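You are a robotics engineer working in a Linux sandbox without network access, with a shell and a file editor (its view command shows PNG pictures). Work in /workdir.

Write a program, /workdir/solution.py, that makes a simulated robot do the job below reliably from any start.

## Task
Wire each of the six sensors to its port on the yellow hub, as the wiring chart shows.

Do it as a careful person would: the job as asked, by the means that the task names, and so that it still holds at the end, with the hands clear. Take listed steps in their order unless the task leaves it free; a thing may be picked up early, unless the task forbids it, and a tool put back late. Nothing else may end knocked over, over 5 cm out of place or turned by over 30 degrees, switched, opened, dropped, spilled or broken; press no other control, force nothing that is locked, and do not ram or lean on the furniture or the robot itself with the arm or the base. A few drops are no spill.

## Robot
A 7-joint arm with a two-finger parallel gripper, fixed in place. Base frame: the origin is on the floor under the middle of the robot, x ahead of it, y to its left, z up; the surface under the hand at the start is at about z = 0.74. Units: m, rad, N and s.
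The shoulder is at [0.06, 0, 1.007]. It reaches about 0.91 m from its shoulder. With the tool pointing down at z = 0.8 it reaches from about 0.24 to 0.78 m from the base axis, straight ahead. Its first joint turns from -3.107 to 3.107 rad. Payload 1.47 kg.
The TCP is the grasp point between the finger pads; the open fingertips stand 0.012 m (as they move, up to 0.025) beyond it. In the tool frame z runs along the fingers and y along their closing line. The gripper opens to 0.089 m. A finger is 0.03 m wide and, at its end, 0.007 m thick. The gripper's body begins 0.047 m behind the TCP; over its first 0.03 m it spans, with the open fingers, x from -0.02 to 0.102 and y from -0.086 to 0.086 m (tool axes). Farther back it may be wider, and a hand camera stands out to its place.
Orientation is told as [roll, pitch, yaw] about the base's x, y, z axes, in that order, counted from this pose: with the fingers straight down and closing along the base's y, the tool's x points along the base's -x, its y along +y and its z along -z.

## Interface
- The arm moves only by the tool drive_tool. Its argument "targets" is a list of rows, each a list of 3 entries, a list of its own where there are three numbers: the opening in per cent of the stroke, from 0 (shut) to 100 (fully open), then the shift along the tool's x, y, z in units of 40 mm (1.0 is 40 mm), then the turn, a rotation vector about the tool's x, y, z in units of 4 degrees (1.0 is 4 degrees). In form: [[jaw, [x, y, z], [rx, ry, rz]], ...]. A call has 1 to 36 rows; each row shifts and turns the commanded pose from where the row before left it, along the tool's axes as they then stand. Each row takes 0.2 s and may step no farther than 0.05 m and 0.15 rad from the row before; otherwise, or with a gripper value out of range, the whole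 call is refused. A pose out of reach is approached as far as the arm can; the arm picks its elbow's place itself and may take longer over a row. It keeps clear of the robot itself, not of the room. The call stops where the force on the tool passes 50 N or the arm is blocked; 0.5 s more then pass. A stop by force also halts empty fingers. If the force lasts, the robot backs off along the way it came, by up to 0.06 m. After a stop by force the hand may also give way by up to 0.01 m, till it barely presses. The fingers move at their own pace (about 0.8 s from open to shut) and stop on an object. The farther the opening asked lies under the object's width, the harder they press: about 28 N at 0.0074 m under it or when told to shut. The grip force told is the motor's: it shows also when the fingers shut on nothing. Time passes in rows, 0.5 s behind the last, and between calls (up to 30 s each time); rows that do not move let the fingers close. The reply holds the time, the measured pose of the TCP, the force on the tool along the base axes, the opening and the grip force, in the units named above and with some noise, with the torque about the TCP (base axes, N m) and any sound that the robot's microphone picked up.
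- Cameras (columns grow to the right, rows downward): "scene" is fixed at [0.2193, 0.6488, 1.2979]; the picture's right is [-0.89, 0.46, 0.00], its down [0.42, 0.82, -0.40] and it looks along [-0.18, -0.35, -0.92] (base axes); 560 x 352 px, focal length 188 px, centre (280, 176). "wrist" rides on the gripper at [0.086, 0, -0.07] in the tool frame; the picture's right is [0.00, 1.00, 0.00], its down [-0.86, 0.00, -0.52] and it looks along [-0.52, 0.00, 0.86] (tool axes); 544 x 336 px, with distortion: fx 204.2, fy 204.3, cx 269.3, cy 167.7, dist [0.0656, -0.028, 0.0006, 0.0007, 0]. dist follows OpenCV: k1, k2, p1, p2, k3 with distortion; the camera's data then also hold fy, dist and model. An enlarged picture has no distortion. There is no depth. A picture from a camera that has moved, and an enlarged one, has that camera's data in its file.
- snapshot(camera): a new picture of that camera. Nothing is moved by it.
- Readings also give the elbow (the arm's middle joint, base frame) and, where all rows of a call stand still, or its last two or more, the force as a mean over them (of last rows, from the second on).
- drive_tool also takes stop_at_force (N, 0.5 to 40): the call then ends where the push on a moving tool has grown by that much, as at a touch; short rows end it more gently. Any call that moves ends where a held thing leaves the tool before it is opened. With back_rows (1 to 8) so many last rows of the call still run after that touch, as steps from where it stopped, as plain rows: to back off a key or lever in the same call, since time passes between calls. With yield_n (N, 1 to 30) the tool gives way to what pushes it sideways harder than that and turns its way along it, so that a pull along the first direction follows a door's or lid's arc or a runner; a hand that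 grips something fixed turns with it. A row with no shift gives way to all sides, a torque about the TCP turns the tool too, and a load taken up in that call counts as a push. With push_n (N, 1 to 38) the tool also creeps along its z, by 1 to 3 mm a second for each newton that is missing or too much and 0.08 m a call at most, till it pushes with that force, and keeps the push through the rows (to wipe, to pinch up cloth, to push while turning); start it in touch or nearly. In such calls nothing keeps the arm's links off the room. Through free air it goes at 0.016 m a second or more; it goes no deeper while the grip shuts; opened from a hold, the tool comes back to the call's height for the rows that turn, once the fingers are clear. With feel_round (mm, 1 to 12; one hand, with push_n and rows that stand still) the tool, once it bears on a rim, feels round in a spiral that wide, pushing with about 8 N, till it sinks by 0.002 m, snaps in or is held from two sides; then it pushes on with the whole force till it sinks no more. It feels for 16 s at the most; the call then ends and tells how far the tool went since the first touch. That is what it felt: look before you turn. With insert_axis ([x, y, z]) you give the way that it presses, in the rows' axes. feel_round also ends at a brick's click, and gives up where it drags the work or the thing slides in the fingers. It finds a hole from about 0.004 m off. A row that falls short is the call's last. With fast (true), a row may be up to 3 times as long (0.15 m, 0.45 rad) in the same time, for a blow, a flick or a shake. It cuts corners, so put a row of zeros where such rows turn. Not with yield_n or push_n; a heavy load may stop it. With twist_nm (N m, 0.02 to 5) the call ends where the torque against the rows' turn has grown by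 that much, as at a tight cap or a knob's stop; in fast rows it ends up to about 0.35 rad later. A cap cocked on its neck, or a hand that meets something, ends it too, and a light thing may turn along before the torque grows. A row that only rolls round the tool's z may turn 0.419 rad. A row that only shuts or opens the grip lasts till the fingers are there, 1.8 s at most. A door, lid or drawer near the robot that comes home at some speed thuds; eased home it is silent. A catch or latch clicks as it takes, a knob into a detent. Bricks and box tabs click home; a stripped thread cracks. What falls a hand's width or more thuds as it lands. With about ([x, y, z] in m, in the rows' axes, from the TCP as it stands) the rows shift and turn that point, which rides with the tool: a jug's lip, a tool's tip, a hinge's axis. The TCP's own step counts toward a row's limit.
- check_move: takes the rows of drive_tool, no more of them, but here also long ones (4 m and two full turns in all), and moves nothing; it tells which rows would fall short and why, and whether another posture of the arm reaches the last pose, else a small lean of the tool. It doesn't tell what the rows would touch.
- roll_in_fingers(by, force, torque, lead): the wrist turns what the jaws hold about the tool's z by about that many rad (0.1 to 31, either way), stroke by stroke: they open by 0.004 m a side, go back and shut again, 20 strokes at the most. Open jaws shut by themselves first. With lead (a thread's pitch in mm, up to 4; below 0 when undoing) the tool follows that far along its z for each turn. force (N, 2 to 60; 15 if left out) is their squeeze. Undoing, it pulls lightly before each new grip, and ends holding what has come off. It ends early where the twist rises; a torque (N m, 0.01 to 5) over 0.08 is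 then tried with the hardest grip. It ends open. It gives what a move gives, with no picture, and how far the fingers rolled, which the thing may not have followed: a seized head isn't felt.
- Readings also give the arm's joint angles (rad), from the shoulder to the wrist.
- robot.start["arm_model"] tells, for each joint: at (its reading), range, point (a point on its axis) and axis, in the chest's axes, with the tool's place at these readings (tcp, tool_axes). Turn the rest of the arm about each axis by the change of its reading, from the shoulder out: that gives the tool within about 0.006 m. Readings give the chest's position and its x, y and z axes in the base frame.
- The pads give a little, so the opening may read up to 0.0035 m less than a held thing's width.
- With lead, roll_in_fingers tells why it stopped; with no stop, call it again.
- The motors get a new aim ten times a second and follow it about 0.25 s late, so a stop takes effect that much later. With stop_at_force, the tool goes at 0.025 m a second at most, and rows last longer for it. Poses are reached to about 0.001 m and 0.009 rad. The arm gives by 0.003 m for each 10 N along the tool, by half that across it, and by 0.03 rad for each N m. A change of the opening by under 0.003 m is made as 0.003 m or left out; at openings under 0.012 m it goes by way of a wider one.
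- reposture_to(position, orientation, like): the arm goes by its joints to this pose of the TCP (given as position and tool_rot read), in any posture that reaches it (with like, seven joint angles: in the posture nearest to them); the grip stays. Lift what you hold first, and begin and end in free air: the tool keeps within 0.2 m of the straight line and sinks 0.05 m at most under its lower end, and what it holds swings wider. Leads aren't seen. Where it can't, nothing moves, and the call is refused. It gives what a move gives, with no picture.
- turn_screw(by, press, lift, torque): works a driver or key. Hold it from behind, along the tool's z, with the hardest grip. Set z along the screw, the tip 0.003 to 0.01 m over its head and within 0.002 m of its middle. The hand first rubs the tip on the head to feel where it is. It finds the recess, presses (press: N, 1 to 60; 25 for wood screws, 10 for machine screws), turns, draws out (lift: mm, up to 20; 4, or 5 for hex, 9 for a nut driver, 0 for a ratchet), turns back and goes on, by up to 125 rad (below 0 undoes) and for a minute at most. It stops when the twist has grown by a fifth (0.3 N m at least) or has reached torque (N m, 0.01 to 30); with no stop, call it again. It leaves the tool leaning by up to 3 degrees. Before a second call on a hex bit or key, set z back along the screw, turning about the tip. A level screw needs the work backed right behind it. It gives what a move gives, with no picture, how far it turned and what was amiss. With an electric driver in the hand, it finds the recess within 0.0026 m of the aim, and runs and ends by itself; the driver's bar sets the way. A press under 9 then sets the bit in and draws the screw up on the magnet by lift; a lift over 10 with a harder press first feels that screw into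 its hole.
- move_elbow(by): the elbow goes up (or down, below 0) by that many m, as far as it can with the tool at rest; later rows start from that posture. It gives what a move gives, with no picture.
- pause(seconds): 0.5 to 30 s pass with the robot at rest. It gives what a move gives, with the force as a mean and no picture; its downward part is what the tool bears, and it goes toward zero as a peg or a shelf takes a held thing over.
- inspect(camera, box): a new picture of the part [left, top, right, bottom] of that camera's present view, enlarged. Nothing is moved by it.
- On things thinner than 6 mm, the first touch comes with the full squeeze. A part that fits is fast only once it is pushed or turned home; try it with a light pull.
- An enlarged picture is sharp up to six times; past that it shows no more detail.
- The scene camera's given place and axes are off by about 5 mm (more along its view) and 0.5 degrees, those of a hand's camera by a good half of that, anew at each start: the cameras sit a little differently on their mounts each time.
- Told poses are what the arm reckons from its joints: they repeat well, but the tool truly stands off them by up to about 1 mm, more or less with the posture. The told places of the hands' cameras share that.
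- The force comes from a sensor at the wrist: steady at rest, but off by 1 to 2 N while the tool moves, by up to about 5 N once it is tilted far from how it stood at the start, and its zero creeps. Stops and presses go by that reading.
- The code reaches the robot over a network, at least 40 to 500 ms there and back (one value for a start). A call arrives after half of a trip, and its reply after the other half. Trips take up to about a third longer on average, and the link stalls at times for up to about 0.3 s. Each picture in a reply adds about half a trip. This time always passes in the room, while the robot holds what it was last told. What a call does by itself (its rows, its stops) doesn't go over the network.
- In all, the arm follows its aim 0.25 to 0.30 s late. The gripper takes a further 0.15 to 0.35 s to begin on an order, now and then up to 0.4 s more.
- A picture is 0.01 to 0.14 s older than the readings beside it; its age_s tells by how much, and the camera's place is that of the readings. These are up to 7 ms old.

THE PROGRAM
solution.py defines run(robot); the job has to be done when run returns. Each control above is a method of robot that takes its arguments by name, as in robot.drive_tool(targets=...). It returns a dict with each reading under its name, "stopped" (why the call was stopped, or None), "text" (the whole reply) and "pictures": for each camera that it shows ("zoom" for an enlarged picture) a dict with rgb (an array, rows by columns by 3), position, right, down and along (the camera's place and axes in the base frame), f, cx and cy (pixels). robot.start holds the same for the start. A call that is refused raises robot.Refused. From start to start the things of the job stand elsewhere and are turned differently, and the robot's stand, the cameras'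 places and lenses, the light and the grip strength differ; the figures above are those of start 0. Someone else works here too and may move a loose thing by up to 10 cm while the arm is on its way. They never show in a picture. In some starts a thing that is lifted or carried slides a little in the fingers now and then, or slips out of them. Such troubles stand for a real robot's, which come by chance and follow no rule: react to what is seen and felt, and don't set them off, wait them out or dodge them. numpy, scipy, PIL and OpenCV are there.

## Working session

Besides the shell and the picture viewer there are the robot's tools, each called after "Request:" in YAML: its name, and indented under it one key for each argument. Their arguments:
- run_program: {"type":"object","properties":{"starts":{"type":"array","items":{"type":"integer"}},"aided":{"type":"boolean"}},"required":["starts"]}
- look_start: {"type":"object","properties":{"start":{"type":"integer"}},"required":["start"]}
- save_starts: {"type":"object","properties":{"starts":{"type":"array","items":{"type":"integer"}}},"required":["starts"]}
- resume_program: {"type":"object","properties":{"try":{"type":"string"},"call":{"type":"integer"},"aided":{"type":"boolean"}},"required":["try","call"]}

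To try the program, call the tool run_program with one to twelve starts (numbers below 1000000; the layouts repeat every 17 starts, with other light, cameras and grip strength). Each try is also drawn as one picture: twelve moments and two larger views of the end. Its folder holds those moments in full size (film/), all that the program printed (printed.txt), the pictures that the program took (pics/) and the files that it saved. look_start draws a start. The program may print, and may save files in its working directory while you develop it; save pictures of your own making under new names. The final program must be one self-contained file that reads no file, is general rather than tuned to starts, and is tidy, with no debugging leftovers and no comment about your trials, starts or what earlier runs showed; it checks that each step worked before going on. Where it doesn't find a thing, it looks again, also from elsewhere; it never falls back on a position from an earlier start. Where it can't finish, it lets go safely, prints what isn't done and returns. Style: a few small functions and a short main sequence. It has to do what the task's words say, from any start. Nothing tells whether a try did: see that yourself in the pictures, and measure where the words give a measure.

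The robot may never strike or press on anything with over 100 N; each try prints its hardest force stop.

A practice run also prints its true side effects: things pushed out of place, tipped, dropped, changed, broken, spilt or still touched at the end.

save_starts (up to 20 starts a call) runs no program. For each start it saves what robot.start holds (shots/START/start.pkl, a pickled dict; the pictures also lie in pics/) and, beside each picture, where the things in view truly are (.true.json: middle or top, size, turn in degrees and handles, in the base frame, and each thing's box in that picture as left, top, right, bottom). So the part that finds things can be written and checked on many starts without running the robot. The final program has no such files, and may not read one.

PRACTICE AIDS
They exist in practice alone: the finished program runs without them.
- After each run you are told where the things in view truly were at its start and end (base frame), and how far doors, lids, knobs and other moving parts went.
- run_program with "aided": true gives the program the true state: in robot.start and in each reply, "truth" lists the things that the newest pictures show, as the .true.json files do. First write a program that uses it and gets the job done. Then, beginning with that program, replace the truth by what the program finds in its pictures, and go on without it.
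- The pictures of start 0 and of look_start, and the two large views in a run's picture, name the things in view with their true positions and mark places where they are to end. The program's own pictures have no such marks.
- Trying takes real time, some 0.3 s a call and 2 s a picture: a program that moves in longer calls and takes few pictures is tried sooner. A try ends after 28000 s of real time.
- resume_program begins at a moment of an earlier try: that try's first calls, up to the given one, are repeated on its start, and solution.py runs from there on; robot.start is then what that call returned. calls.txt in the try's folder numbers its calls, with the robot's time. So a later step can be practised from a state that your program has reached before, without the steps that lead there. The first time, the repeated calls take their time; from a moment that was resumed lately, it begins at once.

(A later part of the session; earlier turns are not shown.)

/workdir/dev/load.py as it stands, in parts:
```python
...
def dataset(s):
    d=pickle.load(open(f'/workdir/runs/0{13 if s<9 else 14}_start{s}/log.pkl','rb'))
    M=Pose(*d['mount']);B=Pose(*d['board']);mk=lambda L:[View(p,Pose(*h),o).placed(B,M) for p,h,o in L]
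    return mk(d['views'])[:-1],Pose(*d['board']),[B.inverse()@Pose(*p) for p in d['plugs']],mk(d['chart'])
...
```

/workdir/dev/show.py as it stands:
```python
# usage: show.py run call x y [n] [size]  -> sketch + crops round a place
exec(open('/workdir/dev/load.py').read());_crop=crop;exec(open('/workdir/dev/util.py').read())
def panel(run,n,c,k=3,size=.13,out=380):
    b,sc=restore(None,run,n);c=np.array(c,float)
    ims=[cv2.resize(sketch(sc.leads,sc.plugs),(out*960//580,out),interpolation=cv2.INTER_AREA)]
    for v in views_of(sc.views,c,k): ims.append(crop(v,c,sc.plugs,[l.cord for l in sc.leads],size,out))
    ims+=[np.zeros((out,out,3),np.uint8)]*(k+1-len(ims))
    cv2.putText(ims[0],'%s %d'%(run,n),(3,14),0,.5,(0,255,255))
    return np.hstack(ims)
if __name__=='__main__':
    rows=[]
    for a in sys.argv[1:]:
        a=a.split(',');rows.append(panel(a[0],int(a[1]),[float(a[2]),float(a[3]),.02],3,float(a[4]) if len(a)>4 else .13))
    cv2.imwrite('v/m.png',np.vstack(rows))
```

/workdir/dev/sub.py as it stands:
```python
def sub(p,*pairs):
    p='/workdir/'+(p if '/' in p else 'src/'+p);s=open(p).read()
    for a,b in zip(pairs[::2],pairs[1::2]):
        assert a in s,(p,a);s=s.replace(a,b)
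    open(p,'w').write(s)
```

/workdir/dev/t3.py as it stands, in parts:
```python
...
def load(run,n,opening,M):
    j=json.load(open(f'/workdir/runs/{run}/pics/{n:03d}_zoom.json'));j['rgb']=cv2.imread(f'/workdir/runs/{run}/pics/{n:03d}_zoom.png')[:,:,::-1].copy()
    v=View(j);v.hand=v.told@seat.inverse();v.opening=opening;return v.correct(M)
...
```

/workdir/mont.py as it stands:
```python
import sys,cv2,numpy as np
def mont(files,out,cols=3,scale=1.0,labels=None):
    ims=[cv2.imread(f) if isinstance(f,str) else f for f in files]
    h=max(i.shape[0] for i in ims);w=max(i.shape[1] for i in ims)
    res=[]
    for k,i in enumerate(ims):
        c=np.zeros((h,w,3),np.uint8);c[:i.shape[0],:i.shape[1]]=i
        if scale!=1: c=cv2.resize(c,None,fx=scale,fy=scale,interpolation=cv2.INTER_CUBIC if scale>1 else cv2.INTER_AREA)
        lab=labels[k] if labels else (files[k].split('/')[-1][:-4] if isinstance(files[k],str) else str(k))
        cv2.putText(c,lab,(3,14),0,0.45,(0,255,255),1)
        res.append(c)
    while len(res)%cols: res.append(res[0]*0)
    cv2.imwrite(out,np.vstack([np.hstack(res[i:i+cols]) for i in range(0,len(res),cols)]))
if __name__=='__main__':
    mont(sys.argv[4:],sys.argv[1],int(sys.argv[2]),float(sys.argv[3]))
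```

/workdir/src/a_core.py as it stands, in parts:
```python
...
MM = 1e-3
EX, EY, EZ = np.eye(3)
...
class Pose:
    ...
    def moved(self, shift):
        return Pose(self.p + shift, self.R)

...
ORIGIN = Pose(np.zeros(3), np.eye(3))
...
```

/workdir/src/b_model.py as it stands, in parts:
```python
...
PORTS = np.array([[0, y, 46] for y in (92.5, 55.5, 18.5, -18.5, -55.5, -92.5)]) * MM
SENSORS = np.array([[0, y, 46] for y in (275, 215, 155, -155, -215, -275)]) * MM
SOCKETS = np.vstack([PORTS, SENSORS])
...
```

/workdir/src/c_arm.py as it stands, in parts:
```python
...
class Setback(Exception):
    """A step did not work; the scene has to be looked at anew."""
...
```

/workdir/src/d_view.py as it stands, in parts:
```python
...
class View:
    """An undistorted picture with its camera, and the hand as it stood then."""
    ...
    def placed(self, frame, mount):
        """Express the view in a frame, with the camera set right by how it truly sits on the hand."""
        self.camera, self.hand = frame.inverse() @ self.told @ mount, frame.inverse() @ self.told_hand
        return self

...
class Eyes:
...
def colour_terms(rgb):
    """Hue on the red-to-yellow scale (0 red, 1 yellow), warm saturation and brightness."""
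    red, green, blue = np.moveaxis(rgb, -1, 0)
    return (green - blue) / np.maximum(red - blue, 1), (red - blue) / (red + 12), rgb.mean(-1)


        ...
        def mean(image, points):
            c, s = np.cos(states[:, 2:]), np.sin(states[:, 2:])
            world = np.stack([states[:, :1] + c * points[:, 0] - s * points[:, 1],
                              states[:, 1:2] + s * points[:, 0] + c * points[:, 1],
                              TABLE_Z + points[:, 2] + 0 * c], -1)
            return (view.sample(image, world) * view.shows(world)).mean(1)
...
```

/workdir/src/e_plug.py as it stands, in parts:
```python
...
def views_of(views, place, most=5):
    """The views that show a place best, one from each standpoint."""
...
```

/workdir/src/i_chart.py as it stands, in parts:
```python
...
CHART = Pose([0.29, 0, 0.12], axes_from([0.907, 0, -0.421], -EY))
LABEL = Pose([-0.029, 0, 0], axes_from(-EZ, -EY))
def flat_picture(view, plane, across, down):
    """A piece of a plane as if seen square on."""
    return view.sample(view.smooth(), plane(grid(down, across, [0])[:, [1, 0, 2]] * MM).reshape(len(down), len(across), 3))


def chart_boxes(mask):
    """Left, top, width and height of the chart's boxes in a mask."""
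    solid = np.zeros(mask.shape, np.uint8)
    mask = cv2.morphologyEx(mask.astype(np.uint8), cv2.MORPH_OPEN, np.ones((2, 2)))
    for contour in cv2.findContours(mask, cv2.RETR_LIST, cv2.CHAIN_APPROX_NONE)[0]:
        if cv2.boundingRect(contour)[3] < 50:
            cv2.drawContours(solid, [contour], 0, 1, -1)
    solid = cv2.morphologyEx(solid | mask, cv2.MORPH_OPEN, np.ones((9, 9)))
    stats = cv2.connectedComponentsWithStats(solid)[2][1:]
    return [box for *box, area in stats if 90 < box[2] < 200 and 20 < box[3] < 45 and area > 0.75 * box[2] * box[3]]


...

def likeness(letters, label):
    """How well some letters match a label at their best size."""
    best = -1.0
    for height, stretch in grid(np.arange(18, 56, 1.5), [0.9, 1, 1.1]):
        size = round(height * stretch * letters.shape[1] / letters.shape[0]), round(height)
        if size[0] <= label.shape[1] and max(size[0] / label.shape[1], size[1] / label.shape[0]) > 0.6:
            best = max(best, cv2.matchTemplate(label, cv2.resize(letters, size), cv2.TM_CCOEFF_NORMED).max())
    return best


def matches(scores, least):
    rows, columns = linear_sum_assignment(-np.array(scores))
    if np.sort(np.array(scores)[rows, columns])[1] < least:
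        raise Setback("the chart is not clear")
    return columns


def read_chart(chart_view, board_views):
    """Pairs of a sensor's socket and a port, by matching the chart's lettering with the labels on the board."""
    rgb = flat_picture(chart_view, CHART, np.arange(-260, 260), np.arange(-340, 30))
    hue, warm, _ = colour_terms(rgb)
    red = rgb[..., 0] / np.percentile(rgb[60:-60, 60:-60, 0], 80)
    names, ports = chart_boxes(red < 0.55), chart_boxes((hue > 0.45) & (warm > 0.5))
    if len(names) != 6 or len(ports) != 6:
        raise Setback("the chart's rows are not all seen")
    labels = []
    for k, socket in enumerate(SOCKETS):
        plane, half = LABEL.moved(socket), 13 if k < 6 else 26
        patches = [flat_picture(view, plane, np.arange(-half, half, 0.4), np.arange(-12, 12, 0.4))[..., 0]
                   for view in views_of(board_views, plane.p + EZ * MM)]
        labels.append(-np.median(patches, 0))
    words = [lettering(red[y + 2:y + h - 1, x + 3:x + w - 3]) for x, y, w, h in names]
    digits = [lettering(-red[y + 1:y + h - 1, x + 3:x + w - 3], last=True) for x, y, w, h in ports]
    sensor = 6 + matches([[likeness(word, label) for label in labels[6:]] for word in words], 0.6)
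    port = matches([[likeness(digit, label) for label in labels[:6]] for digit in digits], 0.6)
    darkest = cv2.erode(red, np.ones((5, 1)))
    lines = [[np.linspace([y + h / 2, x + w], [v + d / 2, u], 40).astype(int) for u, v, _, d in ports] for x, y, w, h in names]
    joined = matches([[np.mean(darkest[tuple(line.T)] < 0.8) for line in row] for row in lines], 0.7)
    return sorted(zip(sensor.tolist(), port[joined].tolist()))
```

View /workdir/v/m.png

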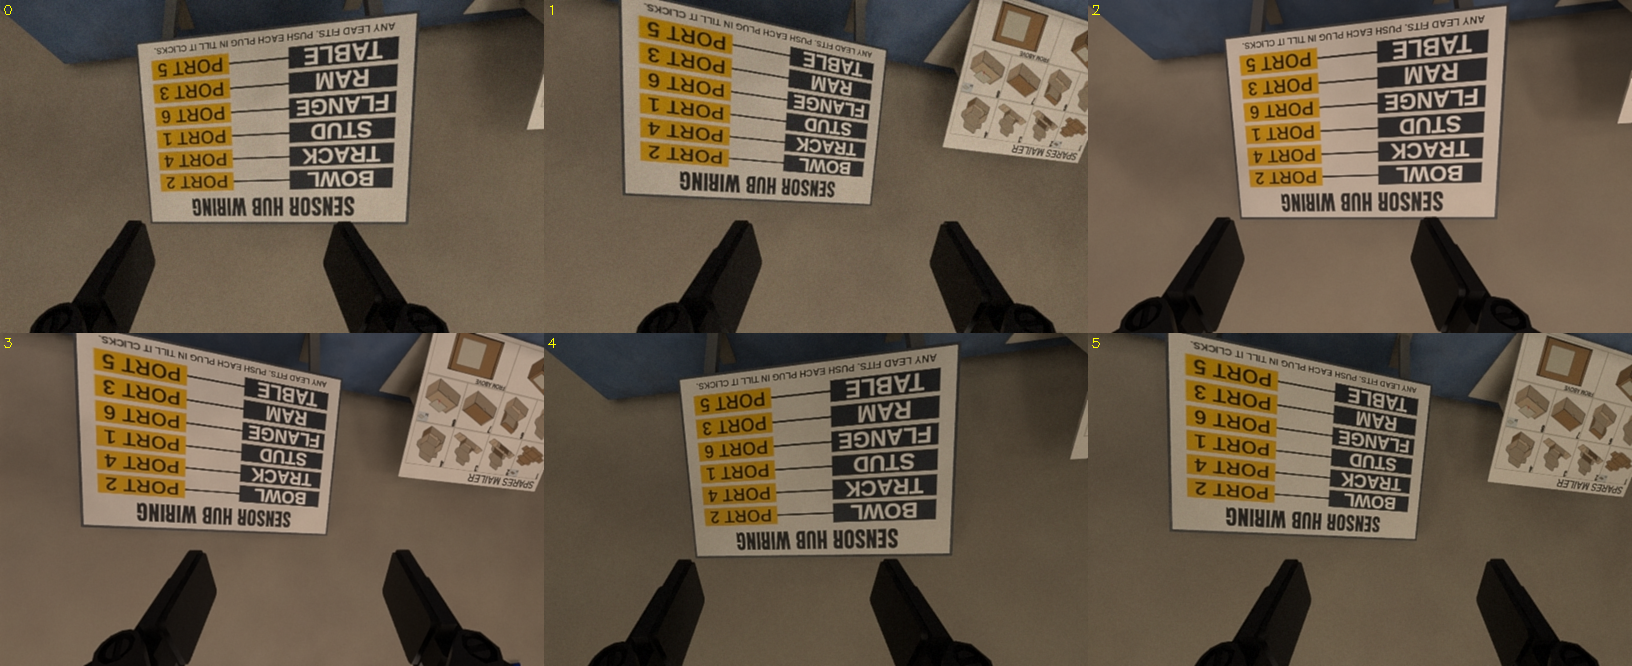

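```bash
cd /workdir && cat > dev/t22.py <<'E'
exec(open('/workdir/dev/load.py').read());exec(open('/workdir/dev/util.py').read())
import json
def pic(f):
    d=json.load(open(f[:-3]+'json'));d['rgb']=cv2.imread(f)[:,:,::-1].copy();return d
def chart_views():
    for s in (0,1,6):
        V,B,_,_=dataset(s)
        for f in sorted(glob.glob(f'runs/020_start{s}/pics/*_zoom.png'))[-3:]: yield s,View(pic(f)).placed(B,ORIGIN),V
if __name__=='__main__':
  ims=[]
  for s,v,V in list(chart_views())[::3]:
    rgb=flat_picture(v,CHART,np.arange(-260,260),np.arange(-340,30));hue,warm,_=colour_terms(rgb)
    red=rgb[...,0]/np.percentile(rgb[60:-60,60:-60,0],80)
    for m in (red<.55,(hue>.45)&(warm>.5)):
        im=np.dstack([m*200]*3).astype(np.uint8)
        for x,y,w,h in chart_boxes(m): cv2.rectangle(im,(x,y),(x+w,y+h),(0,0,255))
        ims.append(im)
    ims.append(rgb[:,:,::-1].astype(np.uint8))
  mont(ims,'v/m.png',3,.8)
E
python3 dev/t22.py
```

```text
(no output)
```

View /workdir/v/m.png

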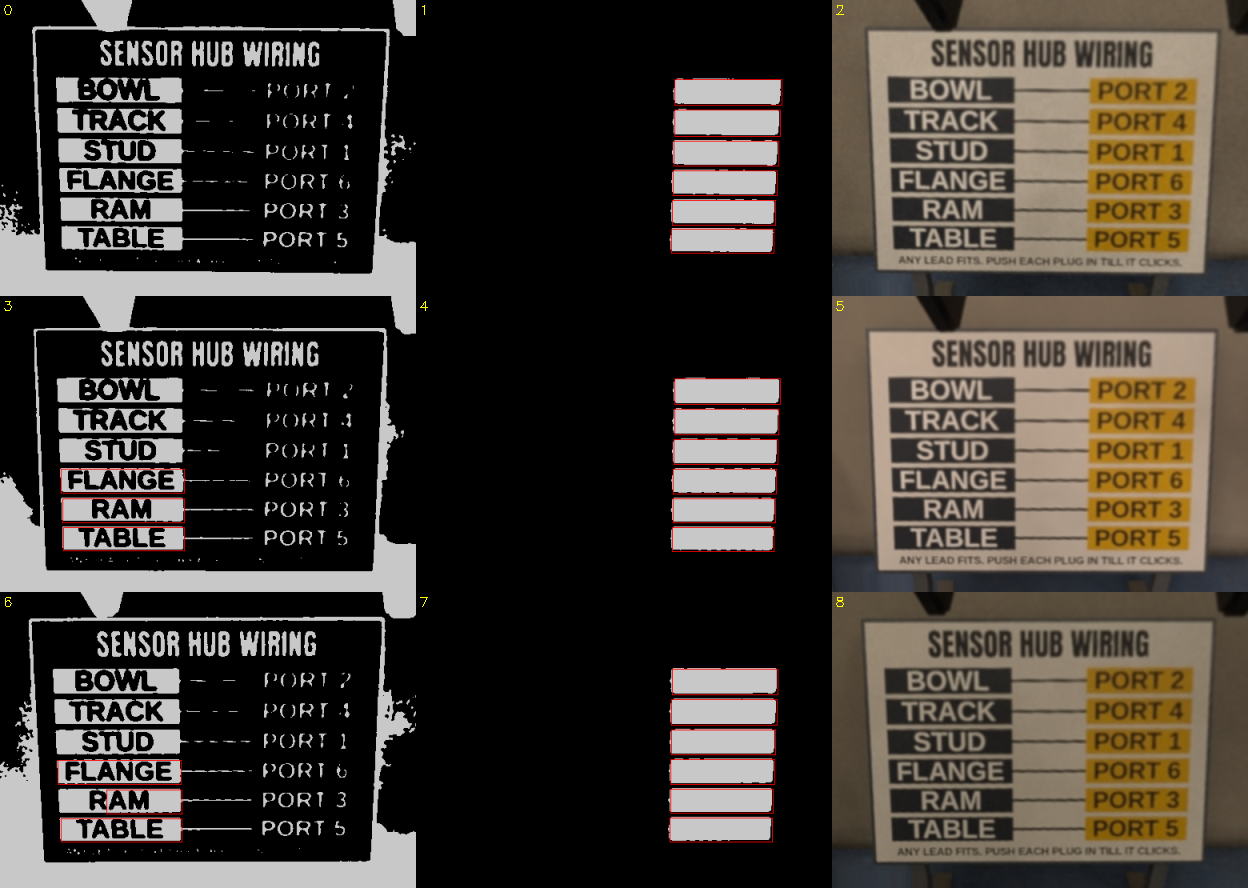

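```bash
cd /workdir && python3 - <<'E'
exec(open('dev/sub.py').read())
sub('i_chart.py','''    solid = np.zeros(mask.shape, np.uint8)
    mask = cv2.morphologyEx(mask.astype(np.uint8), cv2.MORPH_OPEN, np.ones((2, 2)))
    for contour in cv2.findContours(mask, cv2.RETR_LIST, cv2.CHAIN_APPROX_NONE)[0]:
        if cv2.boundingRect(contour)[3] < 50:
            cv2.drawContours(solid, [contour], 0, 1, -1)
    solid = cv2.morphologyEx(solid | mask, cv2.MORPH_OPEN, np.ones((9, 9)))
    stats = cv2.connectedComponentsWithStats(solid)[2][1:]
    return [box for *box, area in stats if 90 < box[2] < 200''','''    solid = cv2.morphologyEx(mask.astype(np.uint8), cv2.MORPH_OPEN, np.ones((5, 1)))
    solid = cv2.morphologyEx(solid, cv2.MORPH_CLOSE, np.ones((1, 19)))
    solid = cv2.morphologyEx(solid, cv2.MORPH_CLOSE, np.ones((3, 1)))
    stats = cv2.connectedComponentsWithStats(cv2.morphologyEx(solid, cv2.MORPH_OPEN, np.ones((3, 9))))[2][1:]
    return [box for *box, area in stats if 110 < box[2] < 200''',"chart_boxes(red < 0.55)","chart_boxes((red < 0.62) & (np.arange(520) < 260))")
E
cat > dev/t23.py <<'E'
__name__='x';exec(open('/workdir/dev/t22.py').read())
_m=matches
def matches(s,l):
    s=np.array(s);c=_m(s,-1);o=s.copy();o[range(6),c]=-1;print('%.2f/%.2f'%(s[range(6),c].min(),(s[range(6),c]-o.max(1)).min()),end=' ');return c
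for s,v,V in chart_views():
    try: print(s,read_chart(v,V)==[(6,1),(7,3),(8,0),(9,5),(10,2),(11,4)])
    except Setback as e: print(s,e)
E
python3 dev/t23.py; python3 dev/t22.py
```

```text
0 the chart's rows are not all seen
0 the chart's rows are not all seen
0 the chart's rows are not all seen
1 the chart's rows are not all seen
1 the chart's rows are not all seen
1 the chart's rows are not all seen
6 the chart's rows are not all seen
6 the chart's rows are not all seen
6 the chart's rows are not all seen
```

```bash
cd /workdir && python3 - <<'E'
s=open('src/i_chart.py').read()
a=s.index('def chart_boxes');b=s.index('def likeness')
s=s[:a]+'''def chart_rows(rgb):
    """For each row of the chart, the name in its dark box and the number in its yellow box, with ink high."""
    hue, warm, _ = colour_terms(rgb)
    red = rgb[..., 0] / np.percentile(rgb[60:-60, 60:-60, 0], 80)
    yellow = cv2.morphologyEx(((hue > 0.45) & (warm > 0.5)).astype(np.uint8), cv2.MORPH_CLOSE, np.ones((1, 9)))
    rows = []
    for x, y, width, height, _ in cv2.connectedComponentsWithStats(cv2.morphologyEx(yellow, cv2.MORPH_OPEN, np.ones((9, 9))))[2][1:]:
        row = red[y + height // 8:y + height - height // 8]
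        dark = np.nonzero((row[:, :x] < 0.6).mean(0) > 0.8)[0]
        if 100 < width < 180 and 20 < height < 45 and len(dark) > 5:
            line = row[:, dark[-1] + 10:x - 10]
            if (line.min(0) < 0.88 * np.median(line, 0)).mean() > 0.8:
                name = row[:, dark[dark > dark[-1] - 1.3 * width][0] + 3:dark[-1] - 2]
                rows.append((lettering(name), lettering(-row[:, x + 4 * width // 5 - 3:x + width - 4])))
    return rows


def lettering(ink):
    """A patch cut down to the width of its letters."""
    middle = ink[len(ink) // 5:-len(ink) // 5].max(0)
    columns = np.nonzero(middle > (middle.min() + middle.max()) / 2)[0]
    return ink[:, max(0, columns[0] - 2):columns[-1] + 3]


'''+s[b:]
a=s.index('def read_chart')
s=s[:a]+'''def read_chart(chart_view, board_views):
    """Pairs of a sensor's socket and a port, by matching the chart's lettering with the labels on the board."""
    rows = chart_rows(flat_picture(chart_view, CHART, np.arange(-260, 260), np.arange(-340, 30)))
    if len(rows) != len(SENSORS):
        raise Setback("the chart's rows are not all seen")
    labels = []
    for k, socket in enumerate(SOCKETS):
        plane, half = LABEL.moved(socket), 13 if k < len(PORTS) else 26
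        patches = [flat_picture(view, plane, np.arange(-half, half, 0.4), np.arange(-12, 12, 0.4))[..., 0]
                   for view in views_of(board_views, plane.p + EZ * MM)]
        labels.append(-np.median(patches, 0))
    sensors = matches([[likeness(name, label) for label in labels[len(PORTS):]] for name, _ in rows])
    ports = matches([[likeness(number, label) for label in labels[:len(PORTS)]] for _, number in rows])
    return sorted(zip((len(PORTS) + sensors).tolist(), ports.tolist()))
'''
s=s.replace("def matches(scores, least):","def matches(scores):").replace("< least:","< 0.55:")
open('src/i_chart.py','w').write(s)
E
sed -i 's/def matches(s,l):/def matches(s):/; s/c=_m(s,-1)/c=linear_sum_assignment(-s)[1]/' dev/t23.py; python3 dev/t23.py
```

```text
0.88/0.34 0.91/0.06 0 True
0.90/0.31 0.94/0.10 0 True
0.85/0.37 0.90/0.07 0 True
0.89/0.37 0.92/0.08 1 True
0.90/0.33 0.94/0.10 1 True
0.81/0.41 0.91/0.07 1 True
0.90/0.39 0.92/0.06 6 True
0.91/0.37 0.94/0.10 6 True
0.89/0.43 0.92/0.06 6 True
```

```bash
cd /workdir && python3 dev/show.py 020_start9,85,-.14,.13,.07 020_start9,192,-.15,-.05,.07 020_start11,167,-.12,.14,.07; cp v/m.png v/a.png; python3 mont.py v/b.png 4 .8 runs/020_start9/d00{91,95}_*.jpg runs/020_start9/d019*_*.jpg runs/020_start11/d017[0-5]_*.jpg runs/020_start3/d016[4-8]_last.jpg
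```

```text
(no output)
```

View /workdir/v/a.png

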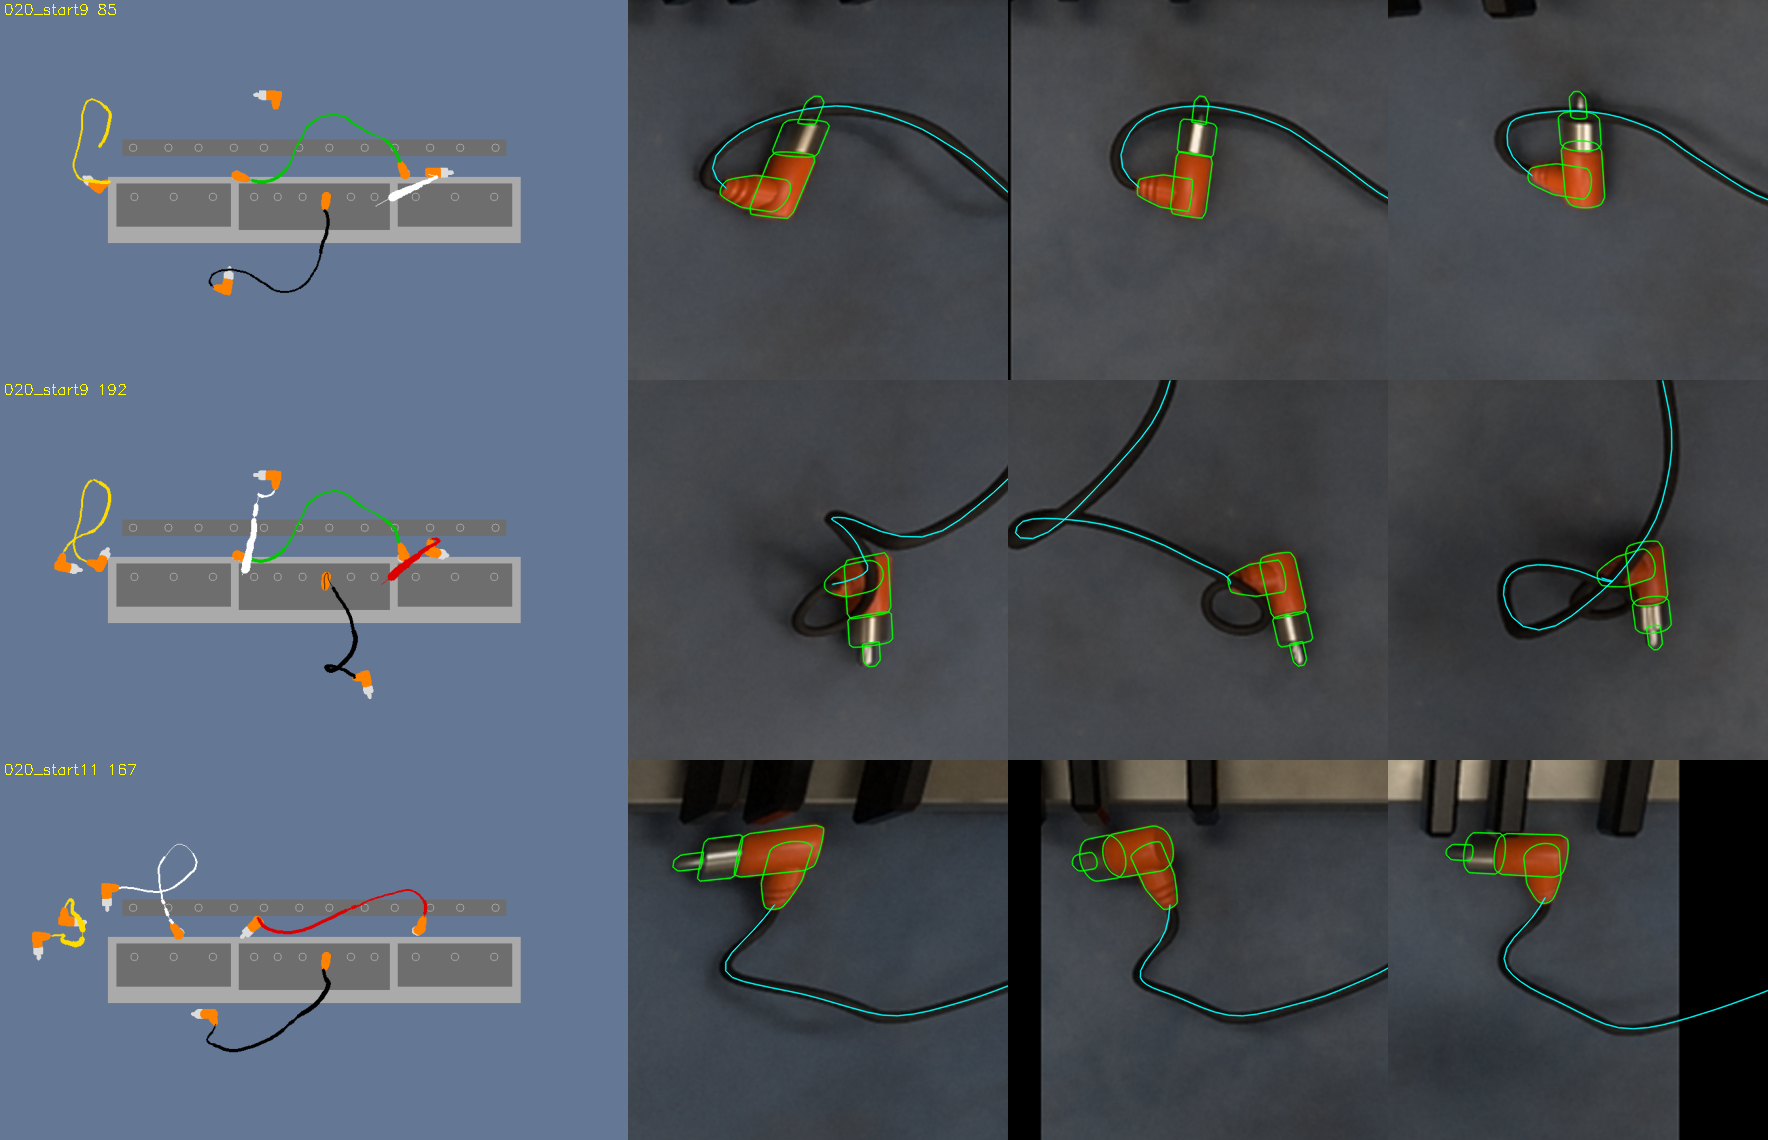

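```bash
cd /workdir; wc -l src/*.py dev/main.py dev/util.py; ls runs | tail -20; df -h . | tail -1
```

```text
  103 src/a_core.py
   72 src/b_model.py
  158 src/c_arm.py
  200 src/d_view.py
  249 src/e_plug.py
   74 src/f_edge.py
  164 src/g_cord.py
  248 src/h_plan.py
   68 src/i_chart.py
   72 src/j_bench.py
  171 src/k_act.py
  148 src/l_job.py
   67 dev/main.py
   69 dev/util.py
 1863 total
014_start15
014_start16
014_start9
015_start3
015_start5
016_start3
017_start5
018_start0
018_start1
018_start11
018_start3
018_start6
018_start9
019_start3
020_start0
020_start1
020_start11
020_start3
020_start6
020_start9
/dev/vda        252G  2.8G   79G   4% /
```

```bash
cd /workdir; cat src/a_core.py src/b_model.py src/c_arm.py
```

```text
"""Wire the six sensors to the hub's ports, as the wiring chart shows."""
import itertools

import cv2
import numpy as np
from scipy.optimize import linear_sum_assignment
from scipy.spatial.distance import cdist
from scipy.spatial.transform import Rotation

MM = 1e-3
EX, EY, EZ = np.eye(3)
DOWN = np.diag([-1.0, 1.0, -1.0])


# ---------------------------------------------------------------- geometry

def unit(v):
    v = np.asarray(v, float)
    return v / np.maximum(np.linalg.norm(v, axis=-1, keepdims=True), 1e-12)


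def norm(v):
    return np.linalg.norm(v, axis=-1)


def turn(vector):
    return cv2.Rodrigues(np.asarray(vector, float))[0]


def turn_vector(matrix):
    return Rotation.from_matrix(matrix).as_rotvec()


def wrap(angle):
    return (angle + np.pi) % (2 * np.pi) - np.pi


def angle_between(a, b):
    return np.arccos(np.clip(np.sum(unit(a) * unit(b), -1), -1, 1))


def axes_from(z, x):
    """Right-handed axes (columns) with the given z, and x as near to the given one as can be."""
    z = unit(z)
    x = unit(x - z * (z @ x))
    return np.array([x, np.cross(z, x), z]).T


def grid(*ranges):
    return np.stack(np.meshgrid(*ranges, indexing="ij"), -1).reshape(-1, len(ranges))


class Pose:
    """A place p and axes R (columns); calling it maps local points to the outer frame."""

    def __init__(self, p, R):
        self.p, self.R = np.array(p, float), np.array(R, float)

    def __call__(self, points):
        return np.asarray(points) @ self.R.T + self.p

    def __matmul__(self, other):
        return Pose(self(other.p), self.R @ other.R)

    def local(self, points):
        return (np.asarray(points) - self.p) @ self.R

    def inverse(self):
        return Pose(-self.p @ self.R, self.R.T)

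    def moved(self, shift):
        return Pose(self.p + shift, self.R)

    def turned(self, vector, about):
        Q = turn(vector)
        return Pose(about + Q @ (self.p - about), Q @ self.R)

    def nudged(self, six):
        return Pose(self.p + six[:3], turn(six[3:]) @ self.R)


ORIGIN = Pose(np.zeros(3), np.eye(3))


def box_distance(points, boxes):
    """Signed distance of points to the nearest of some boxes [low corner, high corner]."""
    best = np.full(points.shape[:-1], np.inf)
    for low, high in boxes:
        out = np.maximum(low - points, points - high)
        best = np.minimum(best, norm(np.maximum(out, 0)) + np.minimum(out.max(-1), 0))
    return best


def boxes_hide(eye, points, boxes):
    """Whether a box lies on the line from the eye to each point."""
    step = points - eye
    step = 1 / np.where(np.abs(step) < 1e-9, 1e-9, step)
    hidden = np.zeros(points.shape[:-1], bool)
    for low, high in boxes:
        a, b = (low - eye) * step, (high - eye) * step
        enter, leave = np.minimum(a, b).max(-1), np.maximum(a, b).min(-1)
        hidden |= (enter < leave) & (enter < 1) & (leave > 0)
    return hidden


# ---------------------------------------------------------------- shapes of the things
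# Board frame: on the table under the hub's middle and under the row of sockets;
# x points from the sockets to the parking strip, z up.

TABLE_Z = 0.74
TOP = 46 * MM
STRIP_TOP = 20.5 * MM
PORTS = np.array([[0, y, 46] for y in (92.5, 55.5, 18.5, -18.5, -55.5, -92.5)]) * MM
SENSORS = np.array([[0, y, 46] for y in (275, 215, 155, -155, -215, -275)]) * MM
SOCKETS = np.vstack([PORTS, SENSORS])
HOLES = np.array([[75, side * y, 20.5] for side in (-1, 1) for y in (23, 77, 123, 177, 223, 277)]) * MM
RING_RADIUS, BORE_RADIUS, HOLE_RADIUS = 8.65 * MM, 3.1 * MM, 7.65 * MM
HOLE_DEPTH = 17 * MM
BLOCKS = np.array([[[-50, -115, -9], [20, 115, 46]],
                   [[-45, 128, -9], [20, 302, 46]],
                   [[-45, -302, -9], [20, -128, 46]],
                   [[-70, -315, -9], [30, 315, 5]],
                   [[63, -293, -9], [87, 293, 20.5]]]) * MM
FITTINGS = np.array([[[-80, 128, -9], [-45, 302, 44]],
                     [[-82, -302, -9], [-45, -128, 40]],
                     [[-30, -334, -9], [-10, 334, 6]],
                     [[65, -312, -9], [85, 312, 6]]]) * MM
TABLE = np.array([[[-2, -2, -1], [2, 2, 0]]], float)
SOLIDS = np.vstack([BLOCKS, FITTINGS, TABLE])
# Room taken by the chart's stand, a second stand and a box.
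FURNITURE = np.array([[[275, -240, 0], [500, 240, 500]],
                      [[220, 370, 0], [500, 800, 400]],
                      [[-110, 505, 0], [60, 800, 100]]]) * MM

# Plug frame: where the axes of the body and the boot meet; z away from the pin, x along the boot.
# Each part is (axis, outline as [place along the axis, radius]).
BODY = (2, np.array([[-15, 6.0], [-13, 6.9], [5.3, 6.9], [7.5, 5.9]]) * MM)
BOOT = (0, np.array([[0, 5.95], [11, 5.95], [14.5, 4.95], [17.5, 4.05], [20, 3.0]]) * MM)
COLLAR = (2, np.array([[-26.3, 6.0], [-25.3, 6.9], [-15.7, 6.9], [-15, 6.3]]) * MM)
PIN = (2, np.array([[-35, 1.2], [-33, 2.7], [-26, 2.7]]) * MM)
PARTS = (BODY, BOOT, COLLAR, PIN)
PIN_TIP = np.array([0, 0, -35]) * MM
BOOT_END = np.array([20, 0, 0]) * MM
SEATED = 26 * MM
CORD_RADIUS = 2 * MM
CORD_LENGTH = 0.325

# Tool frame.
TIP_Z = 25.3 * MM
PAD_HALF = 15.5 * MM
FULL_OPENING = 0.089
WRIST_CAMERA = np.array([0.086, 0, -0.07])


def finger_boxes(opening):
    """Plates, backings and knuckles of both fingers, in the tool frame."""
    drop = 13.0 * max(0.0, (opening - 0.025) / 0.064) ** 1.9
    half = opening / MM / 2
    right = np.array([[[-15.5, half, -15], [15.5, half + 7, 25.3]],
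                      [[-8.5, half + 7, -15], [8.5, half + 14, 17]],
                      [[-14, half + 2, -48], [14, half + 17, -15]],
                      [[-8, half + 17, -48], [8, half + 33, -27]]]) - [0, 0, drop]
    left = right[:, ::-1] * [0, -1, 0] + right * [1, 0, 1]
    return np.vstack([right, left]) * MM


def hand_boxes(opening):
    """The whole hand with its camera, in the tool frame."""
    link = 57 + opening / MM / 3
    fixed = np.array([[[-8, -link, -65], [8, link, -37]],
                      [[-25, -51, -80], [25, 51, -47]],
                      [[-38, -52, -210], [38, 52, -80]],
                      [[-60, -19, -122], [-30, 19, -78]],
                      [[30, -22, -135], [112, 22, -60]]]) * MM
    return np.vstack([finger_boxes(opening), fixed])


# ---------------------------------------------------------------- the arm

class Setback(Exception):
    """A step did not work; the scene has to be looked at anew."""


class Kinematics:
    """Joint model of the arm, used to keep to poses that it reaches with its elbow up."""

    FREE = [0, 1, 3, 4, 5, 6]

    def __init__(self, start):
        model, chest = start["arm_model"], np.array(start["chest position"])
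        self.at = np.array(model["at"])
        self.points = np.array(model["point"]) + chest
        self.axes = unit(model["axis"])
        self.tool = Pose(model["tcp"] + chest, Rotation.from_matrix(np.array(model["tool_axes"]).T).as_matrix())

    def forward(self, joints):
        R, t, points, axes = np.eye(3), np.zeros(3), [], []
        for point, axis, angle in zip(self.points, self.axes, joints - self.at):
            points.append(R @ point + t)
            axes.append(R @ axis)
            Q = turn(axis * angle)
            t, R = t + R @ (point - Q @ point), R @ Q
        return Pose(t, R) @ self.tool, np.array(points), np.array(axes)

    def solve(self, goal, joints):
        joints = np.array(joints, float)
        for _ in range(30):
            pose, points, axes = self.forward(joints)
            error = np.r_[goal.p - pose.p, 0.3 * cv2.Rodrigues(goal.R @ pose.R.T)[0].ravel()]
            if norm(error) < 3e-4:
                return joints
            J = np.vstack([np.cross(axes, pose.p - points).T, 0.3 * axes.T])[:, self.FREE]
            step = J.T @ np.linalg.solve(J @ J.T + 1e-4 * np.eye(6), error)
            joints[self.FREE] += step * min(1, 0.5 / np.abs(step).max())
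        return None

    def posture(self, goal):
        """Elbow-up joint angles for a pose, or None where there are no comfortable ones."""
        wrist = goal.p - 0.25 * goal.R[:, 2] - self.points[0]
        heading = np.arctan2(wrist[1], wrist[0])
        if norm(wrist) > 0.8:
            return None
        roll = wrap(heading - split_tilt(goal.R)[1] + np.pi)
        joints = self.solve(goal, [heading, 0.4, 0, 1.6, 0, 1.2, roll])
        if joints is None:
            return None
        joints[6] = wrap(joints[6])
        return joints if self.comfortable(joints) else None

    @staticmethod
    def comfortable(joints):
        return 0.6 < joints[3] < 3.0 and abs(joints[4]) < 2.2 and 0.15 < joints[5] < 2.7


def split_tilt(R):
    """A tool orientation as a level turn vector (its lean) and a heading about the vertical."""
    lean = unit(np.cross(-EZ, R[:, 2])) * angle_between(-EZ, R[:, 2])
    upright = turn(-lean) @ R @ DOWN
    return lean, np.arctan2(upright[1, 0], upright[0, 0])


def join_tilt(lean, heading):
    return turn(lean) @ turn(EZ * heading) @ DOWN


def upright(place, height, R):
    """The hand with its fingers straight down at a height over a place, heading as some axes do."""
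    return Pose([place[0], place[1], height], join_tilt(np.zeros(3), split_tilt(R)[1]))


class Arm:
    """Moves the tool along poses given in a working frame."""

    def __init__(self, robot):
        self.robot, self.frame = robot, ORIGIN
        self.model = Kinematics(robot.start)
        self.note(robot.start)
        self.jaw = min(self.opening, FULL_OPENING)

    def note(self, reply):
        self.reply = reply
        self.told = Pose(reply["position"], Rotation.from_euler("xyz", reply["tool_rot"]).as_matrix() @ DOWN)
        self.joints = np.array(reply["joint angles"])
        self.opening = reply["opening"]
        self.force = np.array(reply["ft_force"])
        return reply

    @property
    def pose(self):
        return self.frame.inverse() @ self.told

    def posture(self, pose):
        return self.model.posture(self.frame @ pose)

    def reaches(self, *poses):
        return all(self.posture(pose) is not None for pose in poses)

    def within_reach(self, pose):
        """The pose, or the nearest one at its height that the arm reaches."""
        outward = unit((pose.p - self.frame.local(self.model.points[0])) * [1, 1, 0])
        shifts = sorted(np.arange(-0.3, 0.2, 0.02), key=abs)
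        return next((near for near in (pose.moved(shift * outward) for shift in shifts) if self.reaches(near)), pose)

    def rows(self, poses, step):
        rows, last, jaw = [], self.pose, 100 * self.jaw / FULL_OPENING
        for pose in poses:
            spin, shift = turn_vector(last.R.T @ pose.R), pose.p - last.p
            count = int(max(1, np.ceil(norm(shift) / step), np.ceil(norm(spin) / 0.145)))
            for k in range(count):
                R = last.R @ turn(spin * k / count)
                rows.append([jaw, (shift @ R / count / 0.04).tolist(), (spin / count / np.radians(4)).tolist()])
            last = pose
        return rows

    def drive(self, rows, **options):
        """Run rows; True if they all ran."""
        for k in range(0, len(rows), 36):
            if self.note(self.robot.drive_tool(targets=rows[k:k + 36], **options))["stopped"]:
                return False
        return True

    def move(self, *poses, step=0.045, **options):
        return self.drive(self.rows(poses, step), **options)

    def shift(self, vector, **options):
        return self.move(self.pose.moved(vector), **options)

    def grip(self, opening):
        self.jaw = float(np.clip(opening, 0, FULL_OPENING))
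        self.move(self.pose)

    def route(self, *goals):
        """Poses from here through the goals that turn the way round that the last joint allows."""
        poses, start, roll = [], self.pose, self.joints[6]
        for goal in goals:
            (lean0, heading0), (lean1, heading1) = split_tilt(start.R), split_tilt(goal.R)
            sweep, end = wrap(heading1 - heading0), self.posture(goal)
            if end is not None and (abs(sweep) > 0.1 or norm((goal.p - start.p)[:2]) > 0.08):
                sweep += 2 * np.pi * np.round((roll - end[6] - sweep) / (2 * np.pi))
            count = int(max(1, np.ceil(np.hypot(sweep, norm(lean1 - lean0)) / 0.135), np.ceil(norm(goal.p - start.p) / 0.045)))
            poses += [Pose(start.p + (goal.p - start.p) * s, join_tilt(lean0 + (lean1 - lean0) * s, heading0 + sweep * s))
                      for s in np.arange(1, count + 1) / count]
            start, roll = goal, roll - sweep + (0 if end is None else wrap(end[6] - roll + sweep))
        return poses

    def travel(self, goal, height, **options):
        """Go to a pose by way of the given height."""
        goals = [pose.moved(EZ * (height - pose.p[2])) for pose in (self.pose, goal) if pose.p[2] < height - MM]
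        return self.move(*self.route(*goals, goal), **options)

    def raise_elbow(self):
        if abs(self.joints[2]) > 0.45:
            self.note(self.robot.move_elbow(by=0.2))
```

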